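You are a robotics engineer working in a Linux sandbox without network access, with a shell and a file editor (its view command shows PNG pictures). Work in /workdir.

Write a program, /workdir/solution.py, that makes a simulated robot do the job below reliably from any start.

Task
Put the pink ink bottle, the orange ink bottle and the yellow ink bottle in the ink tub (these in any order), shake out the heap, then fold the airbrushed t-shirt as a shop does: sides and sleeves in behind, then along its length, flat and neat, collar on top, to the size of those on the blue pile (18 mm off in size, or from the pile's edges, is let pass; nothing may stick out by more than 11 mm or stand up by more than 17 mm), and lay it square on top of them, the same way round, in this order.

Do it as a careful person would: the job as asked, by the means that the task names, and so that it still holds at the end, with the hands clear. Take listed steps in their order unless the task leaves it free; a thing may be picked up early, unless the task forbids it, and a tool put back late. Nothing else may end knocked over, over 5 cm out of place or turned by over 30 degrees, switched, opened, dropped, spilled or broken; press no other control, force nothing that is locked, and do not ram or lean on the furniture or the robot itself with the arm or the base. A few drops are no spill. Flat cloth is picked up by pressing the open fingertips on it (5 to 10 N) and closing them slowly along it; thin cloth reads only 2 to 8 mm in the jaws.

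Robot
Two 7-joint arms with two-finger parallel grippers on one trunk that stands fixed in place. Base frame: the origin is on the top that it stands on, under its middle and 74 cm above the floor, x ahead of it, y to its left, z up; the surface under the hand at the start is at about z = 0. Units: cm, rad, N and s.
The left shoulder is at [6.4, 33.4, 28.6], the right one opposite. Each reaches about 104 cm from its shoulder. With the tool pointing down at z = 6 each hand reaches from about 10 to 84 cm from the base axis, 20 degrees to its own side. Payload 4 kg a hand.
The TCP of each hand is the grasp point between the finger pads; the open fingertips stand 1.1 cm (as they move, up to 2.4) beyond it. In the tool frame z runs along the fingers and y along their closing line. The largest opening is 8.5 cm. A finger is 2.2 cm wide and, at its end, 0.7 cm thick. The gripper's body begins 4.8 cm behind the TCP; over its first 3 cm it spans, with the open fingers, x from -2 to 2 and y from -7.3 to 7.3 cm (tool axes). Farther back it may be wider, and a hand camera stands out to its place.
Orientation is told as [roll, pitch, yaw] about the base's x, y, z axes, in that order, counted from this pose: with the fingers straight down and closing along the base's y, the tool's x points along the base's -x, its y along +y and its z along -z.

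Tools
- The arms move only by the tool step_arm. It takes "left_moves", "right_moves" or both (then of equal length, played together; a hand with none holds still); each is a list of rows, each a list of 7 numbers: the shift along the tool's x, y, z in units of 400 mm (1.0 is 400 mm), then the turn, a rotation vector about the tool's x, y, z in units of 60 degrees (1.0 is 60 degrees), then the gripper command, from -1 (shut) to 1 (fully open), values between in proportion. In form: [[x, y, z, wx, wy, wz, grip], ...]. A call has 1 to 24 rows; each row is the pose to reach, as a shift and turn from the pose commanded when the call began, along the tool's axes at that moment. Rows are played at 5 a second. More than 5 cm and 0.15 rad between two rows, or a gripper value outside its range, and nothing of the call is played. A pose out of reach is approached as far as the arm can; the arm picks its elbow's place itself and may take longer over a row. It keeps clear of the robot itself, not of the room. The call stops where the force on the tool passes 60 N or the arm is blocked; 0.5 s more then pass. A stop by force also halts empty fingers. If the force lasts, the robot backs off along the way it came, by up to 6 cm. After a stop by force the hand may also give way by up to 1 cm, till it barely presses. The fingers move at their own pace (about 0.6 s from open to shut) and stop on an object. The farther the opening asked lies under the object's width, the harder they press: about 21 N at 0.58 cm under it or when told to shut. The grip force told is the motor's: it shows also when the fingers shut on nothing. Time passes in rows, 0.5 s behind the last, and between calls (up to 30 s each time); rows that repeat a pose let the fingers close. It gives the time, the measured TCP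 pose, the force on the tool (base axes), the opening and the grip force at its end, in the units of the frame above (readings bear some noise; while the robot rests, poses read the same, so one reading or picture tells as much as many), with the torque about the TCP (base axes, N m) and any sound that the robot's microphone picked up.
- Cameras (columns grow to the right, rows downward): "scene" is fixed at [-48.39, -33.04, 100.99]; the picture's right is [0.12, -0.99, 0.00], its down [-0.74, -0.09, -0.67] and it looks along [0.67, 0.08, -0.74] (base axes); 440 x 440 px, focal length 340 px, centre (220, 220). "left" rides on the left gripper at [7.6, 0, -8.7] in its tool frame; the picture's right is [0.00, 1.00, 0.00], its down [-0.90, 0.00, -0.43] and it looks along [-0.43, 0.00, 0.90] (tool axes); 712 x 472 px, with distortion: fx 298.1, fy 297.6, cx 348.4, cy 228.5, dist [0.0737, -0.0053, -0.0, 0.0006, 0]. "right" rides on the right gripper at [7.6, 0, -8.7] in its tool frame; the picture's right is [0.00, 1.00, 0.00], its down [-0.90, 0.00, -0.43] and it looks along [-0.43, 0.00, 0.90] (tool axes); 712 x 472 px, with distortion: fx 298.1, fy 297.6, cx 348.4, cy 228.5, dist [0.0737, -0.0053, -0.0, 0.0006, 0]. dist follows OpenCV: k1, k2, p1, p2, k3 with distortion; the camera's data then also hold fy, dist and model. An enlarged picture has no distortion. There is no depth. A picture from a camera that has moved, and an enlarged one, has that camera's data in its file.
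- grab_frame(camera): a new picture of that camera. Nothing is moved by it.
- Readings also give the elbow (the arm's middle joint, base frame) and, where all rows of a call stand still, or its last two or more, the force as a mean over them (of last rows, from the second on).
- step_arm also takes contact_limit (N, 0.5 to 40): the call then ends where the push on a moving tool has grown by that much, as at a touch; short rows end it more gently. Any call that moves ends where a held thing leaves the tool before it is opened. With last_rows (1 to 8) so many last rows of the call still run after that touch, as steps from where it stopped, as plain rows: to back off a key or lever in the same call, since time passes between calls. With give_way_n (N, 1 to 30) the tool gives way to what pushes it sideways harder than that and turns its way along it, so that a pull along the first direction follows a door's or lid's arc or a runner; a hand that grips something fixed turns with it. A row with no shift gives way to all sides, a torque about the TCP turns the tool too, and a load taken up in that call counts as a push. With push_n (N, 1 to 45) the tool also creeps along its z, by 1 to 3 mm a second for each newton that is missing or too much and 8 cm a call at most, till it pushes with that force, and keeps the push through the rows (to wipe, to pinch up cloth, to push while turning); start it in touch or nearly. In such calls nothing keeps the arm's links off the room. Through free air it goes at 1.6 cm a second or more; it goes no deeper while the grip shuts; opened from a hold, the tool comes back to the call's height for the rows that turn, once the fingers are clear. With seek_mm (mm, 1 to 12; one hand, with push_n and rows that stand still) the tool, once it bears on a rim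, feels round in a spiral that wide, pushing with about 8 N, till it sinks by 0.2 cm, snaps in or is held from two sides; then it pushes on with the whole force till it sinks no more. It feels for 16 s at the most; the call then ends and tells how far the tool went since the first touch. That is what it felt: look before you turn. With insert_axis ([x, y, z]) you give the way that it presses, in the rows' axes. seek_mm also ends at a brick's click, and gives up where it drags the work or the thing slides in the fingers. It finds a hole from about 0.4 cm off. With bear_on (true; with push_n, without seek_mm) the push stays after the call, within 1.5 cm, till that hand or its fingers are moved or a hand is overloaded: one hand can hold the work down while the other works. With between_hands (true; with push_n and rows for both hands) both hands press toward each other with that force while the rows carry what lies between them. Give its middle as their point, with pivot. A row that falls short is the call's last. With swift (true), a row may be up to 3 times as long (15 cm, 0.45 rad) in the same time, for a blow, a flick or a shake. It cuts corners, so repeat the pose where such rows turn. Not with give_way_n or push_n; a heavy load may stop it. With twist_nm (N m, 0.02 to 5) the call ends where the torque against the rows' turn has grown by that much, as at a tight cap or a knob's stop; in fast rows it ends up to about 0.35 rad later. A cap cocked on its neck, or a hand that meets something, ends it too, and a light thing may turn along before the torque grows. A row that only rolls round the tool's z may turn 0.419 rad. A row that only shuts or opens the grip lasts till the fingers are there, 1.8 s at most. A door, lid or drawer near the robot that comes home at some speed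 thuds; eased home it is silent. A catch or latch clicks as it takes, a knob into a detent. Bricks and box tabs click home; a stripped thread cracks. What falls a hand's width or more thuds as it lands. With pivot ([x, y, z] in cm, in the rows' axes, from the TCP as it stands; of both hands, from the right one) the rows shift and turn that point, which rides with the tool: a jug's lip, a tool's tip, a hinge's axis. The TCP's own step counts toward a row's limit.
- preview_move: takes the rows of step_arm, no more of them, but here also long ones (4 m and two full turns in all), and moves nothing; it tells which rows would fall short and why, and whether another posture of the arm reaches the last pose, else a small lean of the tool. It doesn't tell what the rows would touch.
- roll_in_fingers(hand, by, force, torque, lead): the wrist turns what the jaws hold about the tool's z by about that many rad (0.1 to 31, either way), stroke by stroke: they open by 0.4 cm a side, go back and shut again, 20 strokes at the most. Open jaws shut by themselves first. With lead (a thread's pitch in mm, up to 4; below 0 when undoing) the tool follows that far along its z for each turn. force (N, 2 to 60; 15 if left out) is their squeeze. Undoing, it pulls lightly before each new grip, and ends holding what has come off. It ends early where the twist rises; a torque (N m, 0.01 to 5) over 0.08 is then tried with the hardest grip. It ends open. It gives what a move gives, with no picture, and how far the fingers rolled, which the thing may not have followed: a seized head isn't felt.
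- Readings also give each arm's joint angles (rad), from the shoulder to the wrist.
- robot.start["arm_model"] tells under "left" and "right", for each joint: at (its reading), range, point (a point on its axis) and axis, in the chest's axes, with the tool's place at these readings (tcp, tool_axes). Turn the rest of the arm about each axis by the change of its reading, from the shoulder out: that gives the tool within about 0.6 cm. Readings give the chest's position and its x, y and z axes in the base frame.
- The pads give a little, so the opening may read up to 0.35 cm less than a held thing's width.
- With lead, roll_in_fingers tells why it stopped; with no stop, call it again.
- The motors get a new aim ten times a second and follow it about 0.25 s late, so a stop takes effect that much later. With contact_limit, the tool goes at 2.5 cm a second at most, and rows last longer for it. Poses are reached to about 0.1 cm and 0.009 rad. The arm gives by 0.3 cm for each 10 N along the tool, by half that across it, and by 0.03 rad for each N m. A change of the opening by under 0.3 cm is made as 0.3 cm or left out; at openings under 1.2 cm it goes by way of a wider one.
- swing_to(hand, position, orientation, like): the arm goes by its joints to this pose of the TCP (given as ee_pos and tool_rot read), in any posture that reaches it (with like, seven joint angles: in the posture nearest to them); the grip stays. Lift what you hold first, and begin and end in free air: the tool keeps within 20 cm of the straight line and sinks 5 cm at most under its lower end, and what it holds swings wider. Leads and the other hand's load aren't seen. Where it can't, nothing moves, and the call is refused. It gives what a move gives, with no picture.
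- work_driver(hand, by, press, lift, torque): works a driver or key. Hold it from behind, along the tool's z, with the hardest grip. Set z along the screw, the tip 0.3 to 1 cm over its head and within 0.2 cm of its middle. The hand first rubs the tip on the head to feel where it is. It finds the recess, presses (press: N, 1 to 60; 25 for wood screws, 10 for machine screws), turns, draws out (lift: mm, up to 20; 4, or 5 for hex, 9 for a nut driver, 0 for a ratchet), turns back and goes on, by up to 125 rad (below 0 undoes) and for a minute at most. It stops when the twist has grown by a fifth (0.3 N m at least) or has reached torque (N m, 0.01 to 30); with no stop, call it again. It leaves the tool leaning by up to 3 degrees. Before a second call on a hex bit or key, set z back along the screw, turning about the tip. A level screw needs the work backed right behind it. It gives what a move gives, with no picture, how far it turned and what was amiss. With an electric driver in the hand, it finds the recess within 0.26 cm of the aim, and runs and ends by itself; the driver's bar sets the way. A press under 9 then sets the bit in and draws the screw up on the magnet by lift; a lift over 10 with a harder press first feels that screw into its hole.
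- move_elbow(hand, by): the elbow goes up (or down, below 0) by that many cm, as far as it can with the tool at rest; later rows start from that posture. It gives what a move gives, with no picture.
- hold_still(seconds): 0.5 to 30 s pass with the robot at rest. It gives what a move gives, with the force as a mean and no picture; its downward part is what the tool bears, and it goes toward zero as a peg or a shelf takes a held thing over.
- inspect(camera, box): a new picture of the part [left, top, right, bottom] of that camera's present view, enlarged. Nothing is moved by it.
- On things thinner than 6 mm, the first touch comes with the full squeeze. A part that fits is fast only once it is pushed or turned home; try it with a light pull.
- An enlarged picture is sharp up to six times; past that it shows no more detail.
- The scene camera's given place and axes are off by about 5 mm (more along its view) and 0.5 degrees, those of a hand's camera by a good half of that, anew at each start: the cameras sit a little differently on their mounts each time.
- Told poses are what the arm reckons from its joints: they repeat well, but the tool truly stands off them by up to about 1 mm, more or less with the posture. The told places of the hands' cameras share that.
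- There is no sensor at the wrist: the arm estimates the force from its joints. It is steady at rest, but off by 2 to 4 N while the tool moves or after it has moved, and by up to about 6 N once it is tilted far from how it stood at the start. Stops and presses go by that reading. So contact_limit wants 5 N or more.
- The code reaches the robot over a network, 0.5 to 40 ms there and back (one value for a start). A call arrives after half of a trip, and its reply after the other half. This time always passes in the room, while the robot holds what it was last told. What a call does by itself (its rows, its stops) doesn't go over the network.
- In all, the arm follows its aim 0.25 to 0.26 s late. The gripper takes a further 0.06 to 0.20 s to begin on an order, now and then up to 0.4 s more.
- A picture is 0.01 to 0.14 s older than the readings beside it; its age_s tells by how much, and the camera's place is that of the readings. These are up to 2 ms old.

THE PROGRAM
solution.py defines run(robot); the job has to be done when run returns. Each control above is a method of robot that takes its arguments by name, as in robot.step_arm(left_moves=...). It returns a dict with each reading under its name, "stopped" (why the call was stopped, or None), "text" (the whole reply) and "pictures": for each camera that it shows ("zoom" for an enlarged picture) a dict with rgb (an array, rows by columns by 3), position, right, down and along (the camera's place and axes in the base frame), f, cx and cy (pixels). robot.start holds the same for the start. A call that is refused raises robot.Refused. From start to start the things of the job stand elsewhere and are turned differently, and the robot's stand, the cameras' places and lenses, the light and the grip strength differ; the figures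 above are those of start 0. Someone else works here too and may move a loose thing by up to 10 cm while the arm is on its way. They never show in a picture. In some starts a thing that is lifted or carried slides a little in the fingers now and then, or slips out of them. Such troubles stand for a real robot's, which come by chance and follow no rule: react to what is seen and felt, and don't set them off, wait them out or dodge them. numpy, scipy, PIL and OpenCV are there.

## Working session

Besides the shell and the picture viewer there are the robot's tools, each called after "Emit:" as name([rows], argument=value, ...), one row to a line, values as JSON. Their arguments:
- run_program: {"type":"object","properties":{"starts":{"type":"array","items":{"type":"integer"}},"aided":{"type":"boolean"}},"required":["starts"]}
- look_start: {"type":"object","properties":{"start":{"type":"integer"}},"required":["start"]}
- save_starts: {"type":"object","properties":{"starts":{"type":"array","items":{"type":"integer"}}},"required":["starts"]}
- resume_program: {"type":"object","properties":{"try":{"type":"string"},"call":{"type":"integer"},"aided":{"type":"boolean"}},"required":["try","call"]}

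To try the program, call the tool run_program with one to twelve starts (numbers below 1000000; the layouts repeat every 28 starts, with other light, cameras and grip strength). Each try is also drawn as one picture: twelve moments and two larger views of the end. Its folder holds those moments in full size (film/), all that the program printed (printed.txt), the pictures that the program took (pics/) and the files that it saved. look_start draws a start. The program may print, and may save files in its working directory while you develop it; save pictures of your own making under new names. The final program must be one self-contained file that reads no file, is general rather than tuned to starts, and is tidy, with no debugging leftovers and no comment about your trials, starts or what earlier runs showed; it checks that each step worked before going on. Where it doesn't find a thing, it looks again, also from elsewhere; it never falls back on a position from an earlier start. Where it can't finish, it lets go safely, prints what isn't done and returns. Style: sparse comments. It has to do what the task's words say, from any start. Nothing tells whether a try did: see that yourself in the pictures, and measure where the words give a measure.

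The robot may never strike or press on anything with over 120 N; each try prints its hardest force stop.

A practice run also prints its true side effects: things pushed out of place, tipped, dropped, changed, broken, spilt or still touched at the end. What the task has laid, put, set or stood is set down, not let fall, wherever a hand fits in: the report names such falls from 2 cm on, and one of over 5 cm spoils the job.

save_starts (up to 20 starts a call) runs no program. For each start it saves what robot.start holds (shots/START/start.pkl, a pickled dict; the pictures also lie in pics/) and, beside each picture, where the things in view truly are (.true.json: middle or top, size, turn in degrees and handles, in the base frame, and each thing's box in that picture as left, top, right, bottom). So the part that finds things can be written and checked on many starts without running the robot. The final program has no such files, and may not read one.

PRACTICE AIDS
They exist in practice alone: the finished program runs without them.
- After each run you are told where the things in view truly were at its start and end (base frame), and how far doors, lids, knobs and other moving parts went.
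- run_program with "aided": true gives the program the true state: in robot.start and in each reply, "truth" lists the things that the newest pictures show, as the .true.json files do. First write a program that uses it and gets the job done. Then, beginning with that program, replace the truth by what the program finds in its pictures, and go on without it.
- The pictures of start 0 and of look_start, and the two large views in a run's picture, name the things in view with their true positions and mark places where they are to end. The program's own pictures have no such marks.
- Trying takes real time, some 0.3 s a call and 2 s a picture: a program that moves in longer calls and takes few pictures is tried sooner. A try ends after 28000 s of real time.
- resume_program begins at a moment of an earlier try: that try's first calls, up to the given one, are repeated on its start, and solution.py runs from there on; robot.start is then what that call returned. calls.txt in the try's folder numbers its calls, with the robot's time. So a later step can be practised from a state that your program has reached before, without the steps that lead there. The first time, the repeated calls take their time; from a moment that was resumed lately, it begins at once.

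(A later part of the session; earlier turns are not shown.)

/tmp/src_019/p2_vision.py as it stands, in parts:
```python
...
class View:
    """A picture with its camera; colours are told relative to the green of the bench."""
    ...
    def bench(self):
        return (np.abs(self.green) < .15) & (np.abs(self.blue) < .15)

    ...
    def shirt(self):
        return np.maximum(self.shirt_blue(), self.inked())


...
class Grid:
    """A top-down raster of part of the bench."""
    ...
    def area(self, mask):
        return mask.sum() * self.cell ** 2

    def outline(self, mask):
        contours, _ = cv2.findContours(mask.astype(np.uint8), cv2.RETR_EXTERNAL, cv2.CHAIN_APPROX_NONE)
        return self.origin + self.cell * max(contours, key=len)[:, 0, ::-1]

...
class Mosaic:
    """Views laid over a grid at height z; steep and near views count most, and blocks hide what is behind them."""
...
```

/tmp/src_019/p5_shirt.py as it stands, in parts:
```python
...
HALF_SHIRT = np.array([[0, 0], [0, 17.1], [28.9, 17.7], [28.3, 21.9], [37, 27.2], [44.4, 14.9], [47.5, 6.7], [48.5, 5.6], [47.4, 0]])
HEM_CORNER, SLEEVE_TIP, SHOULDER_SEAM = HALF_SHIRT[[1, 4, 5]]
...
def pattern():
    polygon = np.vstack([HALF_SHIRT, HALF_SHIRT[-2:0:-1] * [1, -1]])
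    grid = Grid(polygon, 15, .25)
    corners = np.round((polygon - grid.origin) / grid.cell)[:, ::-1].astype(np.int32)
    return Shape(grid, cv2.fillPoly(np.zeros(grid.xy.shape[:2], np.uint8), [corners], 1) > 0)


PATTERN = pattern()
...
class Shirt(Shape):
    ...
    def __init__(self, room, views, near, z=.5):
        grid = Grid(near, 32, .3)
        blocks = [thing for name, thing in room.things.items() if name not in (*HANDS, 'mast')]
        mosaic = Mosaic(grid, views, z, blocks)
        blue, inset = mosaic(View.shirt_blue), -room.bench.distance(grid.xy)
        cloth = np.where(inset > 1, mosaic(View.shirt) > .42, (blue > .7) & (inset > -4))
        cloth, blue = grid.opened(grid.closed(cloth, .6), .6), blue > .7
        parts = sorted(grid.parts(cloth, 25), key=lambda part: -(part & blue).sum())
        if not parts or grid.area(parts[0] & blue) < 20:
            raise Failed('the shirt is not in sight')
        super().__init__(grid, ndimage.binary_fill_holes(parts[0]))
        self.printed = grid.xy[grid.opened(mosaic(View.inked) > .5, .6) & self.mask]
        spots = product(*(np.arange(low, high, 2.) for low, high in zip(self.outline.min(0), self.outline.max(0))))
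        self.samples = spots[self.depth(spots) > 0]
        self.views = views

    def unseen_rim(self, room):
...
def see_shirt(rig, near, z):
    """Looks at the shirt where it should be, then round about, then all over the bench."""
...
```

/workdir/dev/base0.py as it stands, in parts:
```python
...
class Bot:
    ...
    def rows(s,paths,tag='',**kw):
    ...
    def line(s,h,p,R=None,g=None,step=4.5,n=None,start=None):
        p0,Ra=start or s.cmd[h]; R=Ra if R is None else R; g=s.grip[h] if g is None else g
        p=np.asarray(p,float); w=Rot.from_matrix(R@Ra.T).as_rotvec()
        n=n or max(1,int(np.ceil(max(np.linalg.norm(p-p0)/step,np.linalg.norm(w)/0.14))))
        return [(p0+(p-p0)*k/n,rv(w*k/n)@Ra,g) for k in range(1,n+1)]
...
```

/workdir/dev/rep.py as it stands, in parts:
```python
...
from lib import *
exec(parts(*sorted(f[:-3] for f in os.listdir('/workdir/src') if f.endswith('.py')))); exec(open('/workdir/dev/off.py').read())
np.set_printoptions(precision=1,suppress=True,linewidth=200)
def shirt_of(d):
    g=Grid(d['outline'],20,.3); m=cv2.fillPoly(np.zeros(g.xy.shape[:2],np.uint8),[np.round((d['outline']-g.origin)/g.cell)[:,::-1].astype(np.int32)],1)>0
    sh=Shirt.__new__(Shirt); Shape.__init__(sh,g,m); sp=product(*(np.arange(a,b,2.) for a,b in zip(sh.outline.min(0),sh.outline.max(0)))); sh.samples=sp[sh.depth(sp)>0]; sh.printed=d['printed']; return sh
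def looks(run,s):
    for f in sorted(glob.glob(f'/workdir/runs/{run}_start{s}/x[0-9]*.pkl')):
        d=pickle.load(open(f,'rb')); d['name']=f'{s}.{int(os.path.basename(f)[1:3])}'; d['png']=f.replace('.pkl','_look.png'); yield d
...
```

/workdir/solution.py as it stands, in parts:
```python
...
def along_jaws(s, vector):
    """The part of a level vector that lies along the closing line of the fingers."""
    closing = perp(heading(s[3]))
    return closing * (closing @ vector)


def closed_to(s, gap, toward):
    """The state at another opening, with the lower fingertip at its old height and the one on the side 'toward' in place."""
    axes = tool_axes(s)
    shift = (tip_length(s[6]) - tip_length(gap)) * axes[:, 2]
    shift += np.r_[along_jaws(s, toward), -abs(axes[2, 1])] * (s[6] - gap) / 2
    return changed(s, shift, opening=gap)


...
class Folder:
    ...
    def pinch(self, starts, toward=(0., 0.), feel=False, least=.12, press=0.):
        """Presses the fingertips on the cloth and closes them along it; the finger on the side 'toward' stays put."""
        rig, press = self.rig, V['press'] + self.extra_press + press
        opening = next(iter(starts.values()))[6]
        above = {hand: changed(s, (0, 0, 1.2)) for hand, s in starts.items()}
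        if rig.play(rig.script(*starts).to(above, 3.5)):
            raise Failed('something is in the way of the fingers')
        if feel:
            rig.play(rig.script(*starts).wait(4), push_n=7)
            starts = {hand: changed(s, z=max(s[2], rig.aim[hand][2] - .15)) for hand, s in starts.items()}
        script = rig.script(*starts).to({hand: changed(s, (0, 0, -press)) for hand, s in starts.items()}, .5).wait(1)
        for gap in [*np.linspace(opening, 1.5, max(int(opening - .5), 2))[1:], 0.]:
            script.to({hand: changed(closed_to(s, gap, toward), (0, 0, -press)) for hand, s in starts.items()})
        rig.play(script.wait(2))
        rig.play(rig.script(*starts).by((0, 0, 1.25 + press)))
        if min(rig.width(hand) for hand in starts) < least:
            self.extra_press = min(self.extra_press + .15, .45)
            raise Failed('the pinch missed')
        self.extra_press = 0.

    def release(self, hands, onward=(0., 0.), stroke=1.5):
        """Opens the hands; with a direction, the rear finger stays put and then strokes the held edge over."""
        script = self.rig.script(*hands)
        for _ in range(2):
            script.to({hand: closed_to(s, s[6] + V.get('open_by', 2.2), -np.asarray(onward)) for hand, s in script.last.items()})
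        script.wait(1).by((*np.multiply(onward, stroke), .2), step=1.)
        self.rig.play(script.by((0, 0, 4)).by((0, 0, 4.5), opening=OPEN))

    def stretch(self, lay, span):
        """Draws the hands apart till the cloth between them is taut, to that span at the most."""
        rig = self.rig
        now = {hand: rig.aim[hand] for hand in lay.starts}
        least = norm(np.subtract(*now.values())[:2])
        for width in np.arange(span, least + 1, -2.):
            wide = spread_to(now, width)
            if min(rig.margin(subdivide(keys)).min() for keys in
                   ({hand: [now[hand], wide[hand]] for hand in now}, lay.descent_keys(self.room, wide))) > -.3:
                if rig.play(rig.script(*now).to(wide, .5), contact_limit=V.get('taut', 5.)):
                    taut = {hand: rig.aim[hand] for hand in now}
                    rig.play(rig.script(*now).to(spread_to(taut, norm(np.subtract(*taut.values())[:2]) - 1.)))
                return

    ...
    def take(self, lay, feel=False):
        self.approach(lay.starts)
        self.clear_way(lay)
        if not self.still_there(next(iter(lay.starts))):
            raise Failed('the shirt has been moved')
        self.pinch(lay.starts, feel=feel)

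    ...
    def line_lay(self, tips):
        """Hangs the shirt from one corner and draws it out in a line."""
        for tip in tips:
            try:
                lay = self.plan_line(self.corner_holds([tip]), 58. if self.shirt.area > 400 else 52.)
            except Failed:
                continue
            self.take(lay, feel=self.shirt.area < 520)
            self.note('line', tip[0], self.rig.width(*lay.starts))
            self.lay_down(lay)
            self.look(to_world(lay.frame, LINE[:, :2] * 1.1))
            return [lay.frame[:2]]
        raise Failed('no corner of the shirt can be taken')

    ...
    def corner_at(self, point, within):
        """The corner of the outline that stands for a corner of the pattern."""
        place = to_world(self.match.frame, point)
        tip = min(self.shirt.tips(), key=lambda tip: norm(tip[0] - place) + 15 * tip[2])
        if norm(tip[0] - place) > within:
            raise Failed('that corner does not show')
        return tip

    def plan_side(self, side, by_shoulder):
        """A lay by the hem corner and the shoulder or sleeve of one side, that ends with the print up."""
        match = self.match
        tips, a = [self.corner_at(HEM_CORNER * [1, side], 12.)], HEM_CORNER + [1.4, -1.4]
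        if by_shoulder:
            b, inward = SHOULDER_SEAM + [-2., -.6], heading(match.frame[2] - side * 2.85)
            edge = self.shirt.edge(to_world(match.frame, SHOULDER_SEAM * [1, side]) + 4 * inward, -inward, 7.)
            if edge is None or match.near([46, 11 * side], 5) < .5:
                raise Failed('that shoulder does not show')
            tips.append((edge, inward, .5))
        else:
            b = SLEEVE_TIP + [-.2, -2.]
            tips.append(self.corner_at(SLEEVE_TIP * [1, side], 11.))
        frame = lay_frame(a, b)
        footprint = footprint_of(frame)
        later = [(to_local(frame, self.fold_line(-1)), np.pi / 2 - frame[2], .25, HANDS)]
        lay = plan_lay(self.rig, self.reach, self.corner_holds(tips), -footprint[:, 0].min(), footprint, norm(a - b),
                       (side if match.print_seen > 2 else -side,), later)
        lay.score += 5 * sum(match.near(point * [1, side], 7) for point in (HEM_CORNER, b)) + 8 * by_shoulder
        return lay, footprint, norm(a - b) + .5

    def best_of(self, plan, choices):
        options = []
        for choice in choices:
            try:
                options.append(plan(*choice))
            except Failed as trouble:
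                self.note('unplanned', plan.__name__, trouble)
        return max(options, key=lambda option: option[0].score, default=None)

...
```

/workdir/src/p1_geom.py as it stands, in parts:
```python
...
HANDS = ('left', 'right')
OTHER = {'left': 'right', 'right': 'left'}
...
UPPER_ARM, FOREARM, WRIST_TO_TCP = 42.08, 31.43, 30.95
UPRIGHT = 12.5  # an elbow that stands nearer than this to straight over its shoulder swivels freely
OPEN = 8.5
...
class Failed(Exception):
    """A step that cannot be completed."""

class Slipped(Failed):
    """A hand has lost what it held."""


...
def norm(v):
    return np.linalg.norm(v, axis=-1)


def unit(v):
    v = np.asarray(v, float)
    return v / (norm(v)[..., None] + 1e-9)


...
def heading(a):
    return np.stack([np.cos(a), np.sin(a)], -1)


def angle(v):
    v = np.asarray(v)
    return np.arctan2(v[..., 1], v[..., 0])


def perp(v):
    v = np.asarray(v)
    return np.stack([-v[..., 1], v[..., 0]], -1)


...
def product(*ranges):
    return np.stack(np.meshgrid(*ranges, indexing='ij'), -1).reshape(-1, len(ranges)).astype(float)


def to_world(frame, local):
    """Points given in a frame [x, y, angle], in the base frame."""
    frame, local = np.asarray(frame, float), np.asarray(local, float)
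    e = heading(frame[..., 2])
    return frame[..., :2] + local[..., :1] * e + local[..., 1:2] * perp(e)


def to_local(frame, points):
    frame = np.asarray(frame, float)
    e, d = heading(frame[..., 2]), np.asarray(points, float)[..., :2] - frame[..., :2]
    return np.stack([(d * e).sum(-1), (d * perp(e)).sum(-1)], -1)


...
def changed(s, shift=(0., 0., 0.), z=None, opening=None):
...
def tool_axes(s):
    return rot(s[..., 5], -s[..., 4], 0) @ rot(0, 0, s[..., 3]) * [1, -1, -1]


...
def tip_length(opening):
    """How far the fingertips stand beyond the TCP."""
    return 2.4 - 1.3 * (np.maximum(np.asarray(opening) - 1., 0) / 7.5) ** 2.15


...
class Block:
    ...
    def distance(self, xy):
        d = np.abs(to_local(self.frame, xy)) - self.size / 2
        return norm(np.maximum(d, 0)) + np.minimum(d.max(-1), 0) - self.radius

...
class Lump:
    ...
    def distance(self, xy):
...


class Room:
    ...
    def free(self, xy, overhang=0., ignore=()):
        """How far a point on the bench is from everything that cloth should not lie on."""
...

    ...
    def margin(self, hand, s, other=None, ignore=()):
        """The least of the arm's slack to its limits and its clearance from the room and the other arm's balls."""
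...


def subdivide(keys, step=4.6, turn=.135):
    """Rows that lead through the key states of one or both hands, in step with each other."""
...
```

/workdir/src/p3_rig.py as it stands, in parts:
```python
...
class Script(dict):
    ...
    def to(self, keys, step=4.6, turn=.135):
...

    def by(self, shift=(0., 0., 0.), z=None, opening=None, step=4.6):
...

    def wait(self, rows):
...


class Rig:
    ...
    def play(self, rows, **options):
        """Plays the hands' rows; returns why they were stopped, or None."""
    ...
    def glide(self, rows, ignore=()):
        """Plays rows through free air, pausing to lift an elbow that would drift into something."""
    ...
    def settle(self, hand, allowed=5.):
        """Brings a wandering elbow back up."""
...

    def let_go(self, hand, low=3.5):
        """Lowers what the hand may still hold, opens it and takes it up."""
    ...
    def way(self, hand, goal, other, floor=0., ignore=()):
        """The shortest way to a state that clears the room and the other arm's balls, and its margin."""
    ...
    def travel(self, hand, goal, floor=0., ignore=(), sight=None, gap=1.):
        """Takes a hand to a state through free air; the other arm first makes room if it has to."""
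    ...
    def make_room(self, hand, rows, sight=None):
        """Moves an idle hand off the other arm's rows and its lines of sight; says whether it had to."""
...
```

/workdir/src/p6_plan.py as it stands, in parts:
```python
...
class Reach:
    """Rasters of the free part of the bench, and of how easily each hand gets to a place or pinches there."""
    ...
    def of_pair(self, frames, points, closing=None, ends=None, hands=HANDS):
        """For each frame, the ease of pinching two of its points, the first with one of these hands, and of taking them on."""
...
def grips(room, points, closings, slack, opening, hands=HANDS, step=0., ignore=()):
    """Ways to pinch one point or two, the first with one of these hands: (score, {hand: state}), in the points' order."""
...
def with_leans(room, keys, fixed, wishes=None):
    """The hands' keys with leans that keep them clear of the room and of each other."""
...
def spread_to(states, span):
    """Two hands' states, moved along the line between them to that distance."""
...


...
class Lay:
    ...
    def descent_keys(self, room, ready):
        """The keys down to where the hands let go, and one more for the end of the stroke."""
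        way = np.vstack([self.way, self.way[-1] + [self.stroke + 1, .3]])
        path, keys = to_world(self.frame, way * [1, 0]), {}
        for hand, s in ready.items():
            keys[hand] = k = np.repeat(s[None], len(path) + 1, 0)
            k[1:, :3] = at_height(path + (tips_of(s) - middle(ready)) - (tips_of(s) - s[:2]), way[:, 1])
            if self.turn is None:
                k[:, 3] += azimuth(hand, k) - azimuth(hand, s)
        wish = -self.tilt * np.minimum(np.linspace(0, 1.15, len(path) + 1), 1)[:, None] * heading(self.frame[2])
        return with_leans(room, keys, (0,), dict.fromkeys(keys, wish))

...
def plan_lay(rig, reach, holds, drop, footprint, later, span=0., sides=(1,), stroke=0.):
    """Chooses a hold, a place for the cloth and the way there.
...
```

```bash
cd /workdir; sed -i 's/path + (tips_of(s) - middle(ready)) - (tips_of(s) - s\[:2\])/path + s[:2] - middle(ready)/' src/p6_plan.py; cat > src/p7_cloth.py <<'E'

# ---------------------------------------------------------------- handling cloth

V = dict()


def along_jaws(s, vector):
    """The part of a level vector that lies along the closing line of the fingers."""
    closing = perp(heading(s[3]))
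    return closing * (closing @ vector)


def closed_to(s, gap, toward):
    """The state at another opening, with the lower fingertip at its old height and the one on the side 'toward' in place."""
    axes = tool_axes(s)
    shift = (tip_length(s[6]) - tip_length(gap)) * axes[:, 2]
    shift += np.r_[along_jaws(s, toward), -abs(axes[2, 1])] * (s[6] - gap) / 2
    return changed(s, shift, opening=gap)


def best_of(plan, choices):
    """The best of the plans (score first) that can be made, or None."""
    options = []
    for choice in choices:
        try:
            options.append(plan(*choice))
        except Failed as trouble:
            note('unplanned', plan.__name__, choice if len(str(choice)) < 60 else '', trouble)
    return max(options, key=lambda option: option[0], default=None)


class Handler:
    """Looks at the shirt, pinches it, lays it and slides it."""

    def __init__(self, rig):
        self.rig, self.room = rig, rig.room
        self.heap = self.room.things.pop('heap')
        self.reach = Reach(self.room)
        self.shirt, self.match, self.extra_press = None, None, 0.

    def look(self, near, z=.5):
        self.shirt = see_shirt(self.rig, np.asarray(near), z)
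        self.match = self.shirt.match()

    def approach(self, starts):
        """Brings the hands over these states."""
        rig = self.rig
        hovers = {hand: changed(s, (0, 0, 9)) for hand, s in starts.items()}
        for i, hand in enumerate([*starts, *starts]):
            if np.abs(rig.aim[hand] - hovers[hand]).max() > .6:
                rig.travel(hand, hovers[hand], gap=-.4 if i else 1.)
                rig.settle(hand)
        if max(np.abs(rig.aim[hand] - hovers[hand]).max() for hand in starts) > 1:
            raise Failed('the arms are in each other\'s way')

    def check_unmoved(self, hand):
        """Makes sure that the hand's camera shows the shirt as it was last seen."""
        grid = Grid([self.rig.aim[hand][:2]], 8, .4)
        view = self.rig.view(hand)
        view.hiders = np.vstack([view.hiders, [[*changed(self.rig.aim[hand], (0, 0, z))[:3], 3.5] for z in (0, 3)]])
        mosaic = Mosaic(grid, [view], self.shirt.z + .3, [thing for thing in self.room.things.values() if thing.height < 12])
        depth = self.shirt.depth(grid.xy)
        clear = mosaic.seen & (np.abs(depth) > 1 + self.shirt.z) & (self.room.bench.distance(grid.xy) < -1)
        if grid.area(clear & np.where(depth > 0, mosaic(View.bench) > .5, mosaic(View.shirt_blue) > .7)) > 10:
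            raise Missed('the shirt has been moved')

    def pinch(self, starts, toward=(0., 0.), feel=False, press=0.):
        """Presses the fingertips on the cloth and closes them along it; the finger on the side 'toward' stays put."""
        rig, press = self.rig, .25 + self.extra_press + press
        self.check_unmoved(next(iter(starts)))
        opening = next(iter(starts.values()))[6]
        if rig.play(rig.script(*starts).to({hand: changed(s, (0, 0, 1.2)) for hand, s in starts.items()}, 3.5)):
            raise Failed('something is in the way of the fingers')
        if feel:
            rig.play(rig.script(*starts).wait(4), push_n=7)
            starts = {hand: changed(s, z=max(s[2], rig.aim[hand][2] - .15)) for hand, s in starts.items()}
        script = rig.script(*starts).to({hand: changed(s, (0, 0, -press)) for hand, s in starts.items()}, .5).wait(1)
        for gap in [*np.linspace(opening, 1.5, max(int(opening - .5), 2))[1:], 0.]:
            script.to({hand: changed(closed_to(s, gap, toward), (0, 0, -press)) for hand, s in starts.items()})
        rig.play(script.wait(2))
        rig.play(rig.script(*starts).by((0, 0, 1.25 + press)))
        if min(rig.width(hand) for hand in starts) < .12:
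            self.extra_press = min(self.extra_press + .15, .45)
            self.release(starts, -np.asarray(toward), 3.)
            raise Missed('the pinch missed')
        self.extra_press = 0.

    def release(self, hands, onward, stroke):
        """Opens the hands; with a direction, the rear finger stays put and then strokes the held edge over."""
        script, onward = self.rig.script(*hands), np.asarray(onward)
        for _ in range(2):
            script.to({hand: closed_to(s, s[6] + V.get('open_by', 2.2), -onward) for hand, s in script.last.items()})
        keys = {hand: [s, changed(s, (*stroke * onward, .2)), changed(s, (*stroke * onward, 4.2)),
                       changed(s, (*stroke * onward, 8.7), opening=OPEN)] for hand, s in script.last.items()}
        keys = with_leans(self.room, keys, (0,), {hand: s[4:6] for hand, s in script.last.items()})
        script.wait(1).to({hand: k[1] for hand, k in keys.items()}, 1.)
        self.rig.play(script.to({hand: k[2:] for hand, k in keys.items()}))

    def stretch(self, lay, span):
        """Draws the hands apart till the cloth between them is taut, to that span at the most."""
        rig = self.rig
        now = {hand: rig.aim[hand] for hand in lay.starts}
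        least = norm(np.subtract(*now.values())[:2])
        for width in np.arange(span, least + 1, -2.):
            wide = spread_to(now, width)
            if min(rig.margin(subdivide(keys)).min() for keys in
                   ({hand: [now[hand], wide[hand]] for hand in now}, lay.descent_keys(self.room, wide))) > -.3:
                if rig.play(rig.script(*now).to(wide, .5), contact_limit=5):
                    taut = {hand: rig.aim[hand] for hand in now}
                    rig.play(rig.script(*now).to(spread_to(taut, norm(np.subtract(*taut.values())[:2]) - 1.)))
                return

    def shake(self, hands):
        script = self.rig.script(*hands)
        for _ in range(2):
            script.by((0, 0, -9), step=14).wait(1).by((0, 0, 9), step=14).wait(1)
        if self.rig.margin(script, alone=len(hands) == 1).min() > -.3:
            self.rig.play(script, swift=True)

    def clear_way(self, hand, rows, drop):
        """Takes the idle arm out of the way of a hand's rows and of the cloth that hangs from it."""
        cloth = np.concatenate([changed(rows[::3], (0, 0, -share * drop))[:, :3] for share in (.3, .6, .9)])
        self.rig.make_room(OTHER[hand], rows, cloth)
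        if self.rig.margin({hand: rows}).min() < -.5:
            raise Failed('the arms are in each other\'s way')

    def take(self, lay, **how):
        self.approach(lay.starts)
        if len(lay.starts) == 1:
            self.clear_way(*next(iter(lay.rows.items())), lay.drop)
        self.pinch(lay.starts, **how)

    def lay_down(self, lay, shake=False, span=None):
        rig, hands = self.rig, list(lay.starts)
        rig.glide(rig.script(*hands).to({hand: keys[1:] for hand, keys in lay.carry.items()}))
        if span:
            self.stretch(lay, span)
        if shake:
            self.shake(hands)
        note('hang', self)
        keys = lay.descent_keys(self.room, {hand: rig.aim[hand] for hand in hands})
        rig.glide(rig.script(*hands).to({hand: k[1:-1] for hand, k in keys.items()}))
        self.release(hands, heading(lay.frame[2]) * (lay.stroke > 0), lay.stroke)

    def slide(self, keys, push, check=None):
        """Presses the open fingertips on a thing and takes it along."""
        rig, starts = self.rig, {hand: k[0] for hand, k in keys.items()}
        self.approach(starts)
        if len(keys) == 1:
            self.clear_way(*next(iter(keys.items())), 0.)
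        if check:
            check(next(iter(keys)))
        rig.play(rig.script(*keys).to({hand: changed(s, (0, 0, 1.8)) for hand, s in starts.items()}).to(starts, .6))
        rig.play(rig.script(*keys).wait(8), push_n=push)
        keys = {hand: changed(k, z=rig.aim[hand][2] - .03 * push) for hand, k in keys.items()}
        stopped = rig.play(rig.script(*keys).to(keys, V.get('slide_step', 1.6), .1))
        rig.play(rig.script(*keys).by((0, 0, 9), opening=OPEN))
        if stopped:
            raise Failed(stopped)


# ---------------------------------------------------------------- shaking the shirt out

LONGEST_CHORD = 55.
LINE = np.array([[x, side * y, give] for x, y, give in ((2, 3, 0), (-12, 7, 0), (-25, 10, 1), (-38, 11, 1), (-50, 9, 1), (-56, 3, 2))
                 for side in (-1, 0, 1)], float)
EDGES = [('side', ('hem', 1), ('shoulder', 1)), ('side', ('shoulder', -1), ('hem', -1)),
         ('sleeve', ('hem', 1), ('sleeve', 1)), ('sleeve', ('sleeve', -1), ('hem', -1)),
         ('hem', ('hem', -1), ('hem', 1)), ('collar', ('shoulder', 1), ('shoulder', -1))]
EDGE_WORTH = {'side': 8., 'sleeve': 0., 'hem': -1., 'collar': 3.}


def lay_frame(a, b):
    """The frame, in the pattern's, of a lay that holds these two points of it."""
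    return np.array([*(a + b) / 2, angle(a - b) - np.pi / 2])


def footprint_of(frame, give):
    """The part of the pattern that trails behind such a frame; the sleeves may lie less freely by the give."""
    points = np.vstack([PATTERN.outline[::6], HALF_SHIRT, HALF_SHIRT * [1, -1], product([10, 25, 40], [-8, 0, 8])])
    local = to_local(frame, points)
    return np.column_stack([np.minimum(local[:, 0], 1.), local[:, 1], np.where(np.abs(points[:, 1]) > 18, give, 0.)])


def fold_line(side):
    return np.array([[2., 10.8 * side], [43.6, 10.8 * side]])


class Shaker(Handler):
    """Opens the heap: hangs it from a corner, then from two far corners, then by the ends of an edge."""

    def look_behind(self, lay, footprint):
        self.look(to_world(lay.frame, np.vstack([footprint[:, :2], footprint[:, :2] * [1, -1]]) * 1.05 + [2, 0]))

    def corner_at(self, point, within):
        """The corner of the outline that stands for a corner of the pattern."""
        place = to_world(self.match.frame, point)
        tip = min(self.shirt.tips(), key=lambda tip: norm(tip[0] - place) + 15 * tip[2], default=None)
        if tip is None or norm(tip[0] - place) > within:
            raise Failed('that corner does not show')
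        return tip

    def corner_holds(self, tips):
        points = [point + 2 * inward for point, inward, _ in tips]
        if min(self.room.free(point) for point in points) < .5:
            return []
        return grips(self.room, points, [angle(inward) + np.pi / 2 for _, inward, _ in tips], .8, 4.)

    def plan_line(self, holds, drop=58.):
        def later(frames, _):
            return self.reach.of_pair(frames, [[0, 0], [8 - drop, 0]])

        return plan_lay(self.rig, self.reach, holds, drop, LINE * [drop / 58, 1, 1], later)

    def line_lay(self, tips):
        """Hangs the shirt from one of these corners, shakes it and draws it out in a line."""
        for tip in tips:
            try:
                lay = self.plan_line(self.corner_holds([tip]), 58. if self.shirt.area > 400 else 52.)
            except Failed:
                continue
            self.take(lay, feel=self.shirt.area < 620)
            self.lay_down(lay, shake=True)
            self.look_behind(lay, LINE)
            return [lay.frame[:2]]
        raise Failed('no corner of the shirt can be taken')

    def plan_chord(self, *tips):
        slack = norm(tips[0][0] - tips[1][0]) - 3
        span = min(slack + 6, LONGEST_CHORD)
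        drop, half = 38. if span > 48 else 46., span / 2 + 2
        half_print = ((1, half, 0), (1, half / 2, 0), (-.3 * drop, .8 * half, 1), (-.6 * drop, 17, 1), (-.9 * drop, 9, 3))
        footprint = np.array([[x, side * y, give] for x, y, give in half_print for side in (-1, 0, 1)])

        def later(frames, _):
            return np.mean([self.reach.of_pair(frames, [[0, side * half], [-32, -side * 6]]) for side in (-1, 1)], 0)

        lay = plan_lay(self.rig, self.reach, self.corner_holds(tips), drop, footprint, later, span, (1, -1))
        return lay.score, 'chord', lay, footprint, min(slack + 16, LONGEST_CHORD)

    def landmark(self, name, side):
        """Where the outline shows a hem corner, a sleeve's tip or a shoulder, and the pattern's point that is held there."""
        match = self.match
        if name != 'shoulder':
            corner, inset = (HEM_CORNER, [1.4, -1.4]) if name == 'hem' else (SLEEVE_TIP, [-.2, -2.])
            return self.corner_at(corner * [1, side], 12.), (corner + inset) * [1, side]
        inward = heading(match.frame[2] - side * 2.85)
        edge = self.shirt.edge(to_world(match.frame, SHOULDER_SEAM * [1, side]) + 4 * inward, -inward, 7.)
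        if edge is None or match.near([46, 11 * side], 5) < .5:
            raise Failed('that shoulder does not show')
        return (edge, inward, .5), (SHOULDER_SEAM + [-2., -.6]) * [1, side]

    def plan_edge(self, history, kind, *ends):
        """A lay by the two ends of one of the shirt's edges, that ends with the print up."""
        tips, held = zip(*(self.landmark(*end) for end in ends))
        fit = [self.match.near(point, 7) for point in held]
        if kind == 'hem' and min(fit) < .45:
            raise Failed('the hem does not show')
        frame, span = lay_frame(*held), norm(held[0] - held[1])
        footprint = footprint_of(frame, 4.)

        def later(frames, mirror):
            return np.max([self.reach.of_pair(frames, to_local(frame, fold_line(-side)) * [1, mirror], mirror * (np.pi / 2 - frame[2]))
                           for side in {side for _, side in ends}], 0)

        lay = plan_lay(self.rig, self.reach, self.corner_holds(tips), -footprint[:, 0].min(), footprint, later, span,
                       (1 if self.match.print_seen > 2 else -1,))
        return lay.score + 5 * sum(fit) + EDGE_WORTH[kind] - 8 * history[-3:].count(kind), kind, lay, footprint, span + .5

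    def plan_spread(self, held, history):
        """The two-handed lay that opens the shirt further, or None; held is where the hands last let go."""
        tips = self.shirt.tips()
        if not history or 'line' not in history[-6:] and len(history) >= 6 or not tips:
            return None
        if self.match.score > 56:
            plan = best_of(self.plan_edge, [(history, *edge) for edge in EDGES])
            if plan:
                return plan
        near, pairs = [min(tips, key=lambda tip: norm(tip[0] - end) + 15 * tip[2]) for end in held], []
        if len(held) == 2 and self.shirt.area > 650 and history[-3:] != ['chord'] * 3:
            across = perp(unit(held[0] - held[1]))
            apex = max(tips, key=lambda tip: abs((tip[0] - held[0]) @ across) - 20 * tip[2])
            if abs((apex[0] - held[0]) @ across) > 16:
                pairs = [(tip, apex) for tip in near if norm(tip[0] - apex[0]) > 24]
        if len(held) == 1:
            far = max(tips, key=lambda tip: norm(tip[0] - held[0]) - 25 * tip[2])
            pairs = [(near[0], far)] if norm(far[0] - near[0][0]) > 43 else []
        return best_of(self.plan_chord, pairs[-1:]) or best_of(self.plan_chord, pairs[:-1])

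    def open_further(self, held, history):
        """Does one lay; returns where the hands let go."""
        plan = self.plan_spread(held, history)
        if plan is None:
            tips = self.shirt.tips()
            if len(held) == 1:
                tips.sort(key=lambda tip: 25 * tip[2] - norm(tip[0] - held[0]))
            else:
                tips.sort(key=lambda tip: tip[2] + .2 * np.random.random())
            kind, held = 'line', self.line_lay(tips)
        else:
            _, kind, lay, footprint, span = plan
            note('lay', kind, lay.score, lay.frame, lay.way[0], span, lay.starts)
            self.take(lay)
            self.lay_down(lay, shake=True, span=span)
            held = [self.rig.aim[hand][:2].copy() for hand in lay.starts]
            self.look_behind(lay, footprint)
        history.append(kind)
        note('did', kind)
        return held

    def free_hands(self):
        """After a mishap: lays down what is still held and opens the hands; returns where the shirt may be."""
        rig = self.rig
        holding = [hand for hand in HANDS if rig.aim[hand][6] < 1 and rig.width(hand) > .12]
        near = [self.shirt.outline[::6]] + [rig.aim[hand][:2] + 15 * heading(np.arange(6)) for hand in HANDS if rig.aim[hand][6] < 1]
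        for hand in HANDS:
            if hand not in holding and (rig.aim[hand][6] < OPEN or rig.aim[hand][2] < 10):
                rig.let_go(hand)
        if len(holding) == 2 and rig.aim['left'][2] > 12:
            rig.let_go(holding.pop(), rig.aim['right'][2])
        if len(holding) == 1 and rig.aim[holding[0]][2] > 12:
            try:
                lay = self.plan_line([(0., {holding[0]: rig.aim[holding[0]]})])
                self.clear_way(holding[0], lay.rows[holding[0]], lay.drop)
                self.lay_down(lay)
                near, holding = [to_world(lay.frame, LINE[:, :2])], []
            except Failed:
                pass
        for hand in holding:
            rig.let_go(hand)
        return np.vstack(near)
E
python - <<'E'
def sub(f,a,b):
    s=open(f).read(); assert s.count(a)==1,(f,a,s.count(a)); open(f,'w').write(s.replace(a,b))
sub('/workdir/src/p1_geom.py','''class Slipped(Failed):''','''class Missed(Failed):
    """A step that left the shirt much as it was, and can be tried again after a look."""


class Slipped(Failed):''')
sub('/workdir/src/p5_shirt.py','''        self.views = views
''','''        self.views, self.z = views, z
''')
E
cat > /tmp/cal.py <<'E'
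import sys; sys.path.insert(0,'/workdir/dev')
from rep import *
for run,s,ns in [('008',0,(9,11,13)),('008',1,(9,11,14)),('008',2,(13,16)),('008',4,(7,10)),('008',5,(9,12)),('008',8,(15,18)),('008',13,(9,11,13,16)),('008',14,(9,19,22)),('008',17,(13,15)),('008',20,(17,20)),('008',24,(11,13,16)),('018',24,(3,))]:
    for d in looks(run,s):
        if int(d['name'].split('.')[1]) in ns:
            sh=shirt_of(d); m=sh.match()
            print(d['name'].ljust(6),f'{sh.area/PATTERN.area:.2f} s{m.score:3.0f} stray{m.stray:3.0f}',*[np.round(10*np.array([m.near(np.multiply(p,[1,k]),r) for p,r in ((HEM_CORNER,8),([16,17.4],8),(SLEEVE_TIP,8),([46,10],5))])).astype(int) for k in (1,-1)],np.round(10*np.array([m.near([48,0],7),m.near([0,0],9)])).astype(int))
E
sed -i "s/^exec(parts(/note=lambda *a:None\nexec(parts(/" dev/rep.py; python /tmp/cal.py
```

```text
0.9    0.87 s114 stray  0 [8 0 0 8] [ 7 10  8 10] [9 9]
0.11   0.86 s 91 stray  0 [2 8 0 9] [10  3  0  8] [10 10]
0.13   0.84 s 99 stray  0 [1 0 0 9] [ 7 10  8  6] [ 9 10]
1.9    0.86 s 98 stray  0 [3 0 0 3] [ 9 10  9  8] [ 3 10]
1.11   0.94 s140 stray  0 [ 9 10 10  9] [10 10  0  9] [ 9 10]
1.14   0.82 s102 stray  0 [2 0 0 8] [10 10  8  7] [ 9 10]
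2.13   0.93 s125 stray  0 [4 8 7 6] [ 9 10  0  9] [9 7]
2.16   0.77 s101 stray  0 [1 0 0 6] [10 10  8  9] [ 8 10]
4.7    0.87 s100 stray  0 [ 9 10  9  8] [3 0 0 9] [9 6]
4.10   0.80 s 96 stray  0 [0 0 0 8] [ 9 10  7  8] [8 9]
5.9    0.94 s130 stray  0 [9 9 9 9] [8 9 0 9] [9 9]
5.12   0.76 s 87 stray  0 [2 0 0 6] [10 10  0 10] [ 9 10]
8.15   0.88 s121 stray  0 [9 2 0 8] [8 9 9 9] [ 9 10]
8.18   0.81 s104 stray  0 [ 9 10  9 10] [3 0 0 5] [9 9]
13.9   0.85 s 89 stray  0 [10 10  5  0] [1 9 0 7] [0 3]
13.11  0.82 s 76 stray  0 [7 8 0 7] [4 0 0 8] [8 8]
13.13  0.85 s100 stray  0 [8 0 0 8] [ 9  9  2 10] [10  9]
13.16  0.75 s 84 stray  0 [ 9 10  0  9] [2 0 0 7] [ 9 10]
14.9   0.80 s 86 stray  0 [ 9 10  1  0] [7 8 2 0] [0 6]
14.19  0.93 s122 stray  0 [10  9  9  6] [9 9 0 3] [3 9]
14.22  0.76 s100 stray  0 [2 0 0 6] [ 7 10  8 10] [8 9]
17.13  0.87 s 89 stray  0 [7 9 0 5] [9 2 0 6] [ 6 10]
17.15  0.82 s100 stray  0 [2 0 0 7] [10 10  9 10] [7 5]
20.17  0.87 s108 stray  0 [8 9 5 9] [ 7  0  0 10] [ 9 10]
20.20  0.74 s 80 stray  0 [1 0 0 3] [ 3 10  5  8] [ 9 10]
24.11  0.88 s 92 stray  0 [ 5 10  3  3] [2 9 3 7] [4 0]
24.13  0.89 s122 stray  0 [10 10  6 10] [9 3 0 9] [9 9]
24.16  0.82 s 99 stray  0 [ 9 10  8  9] [1 0 0 3] [9 9]
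24.3   0.78 s101 stray  0 [10 10  9  8] [1 0 0 5] [ 9 10]
```

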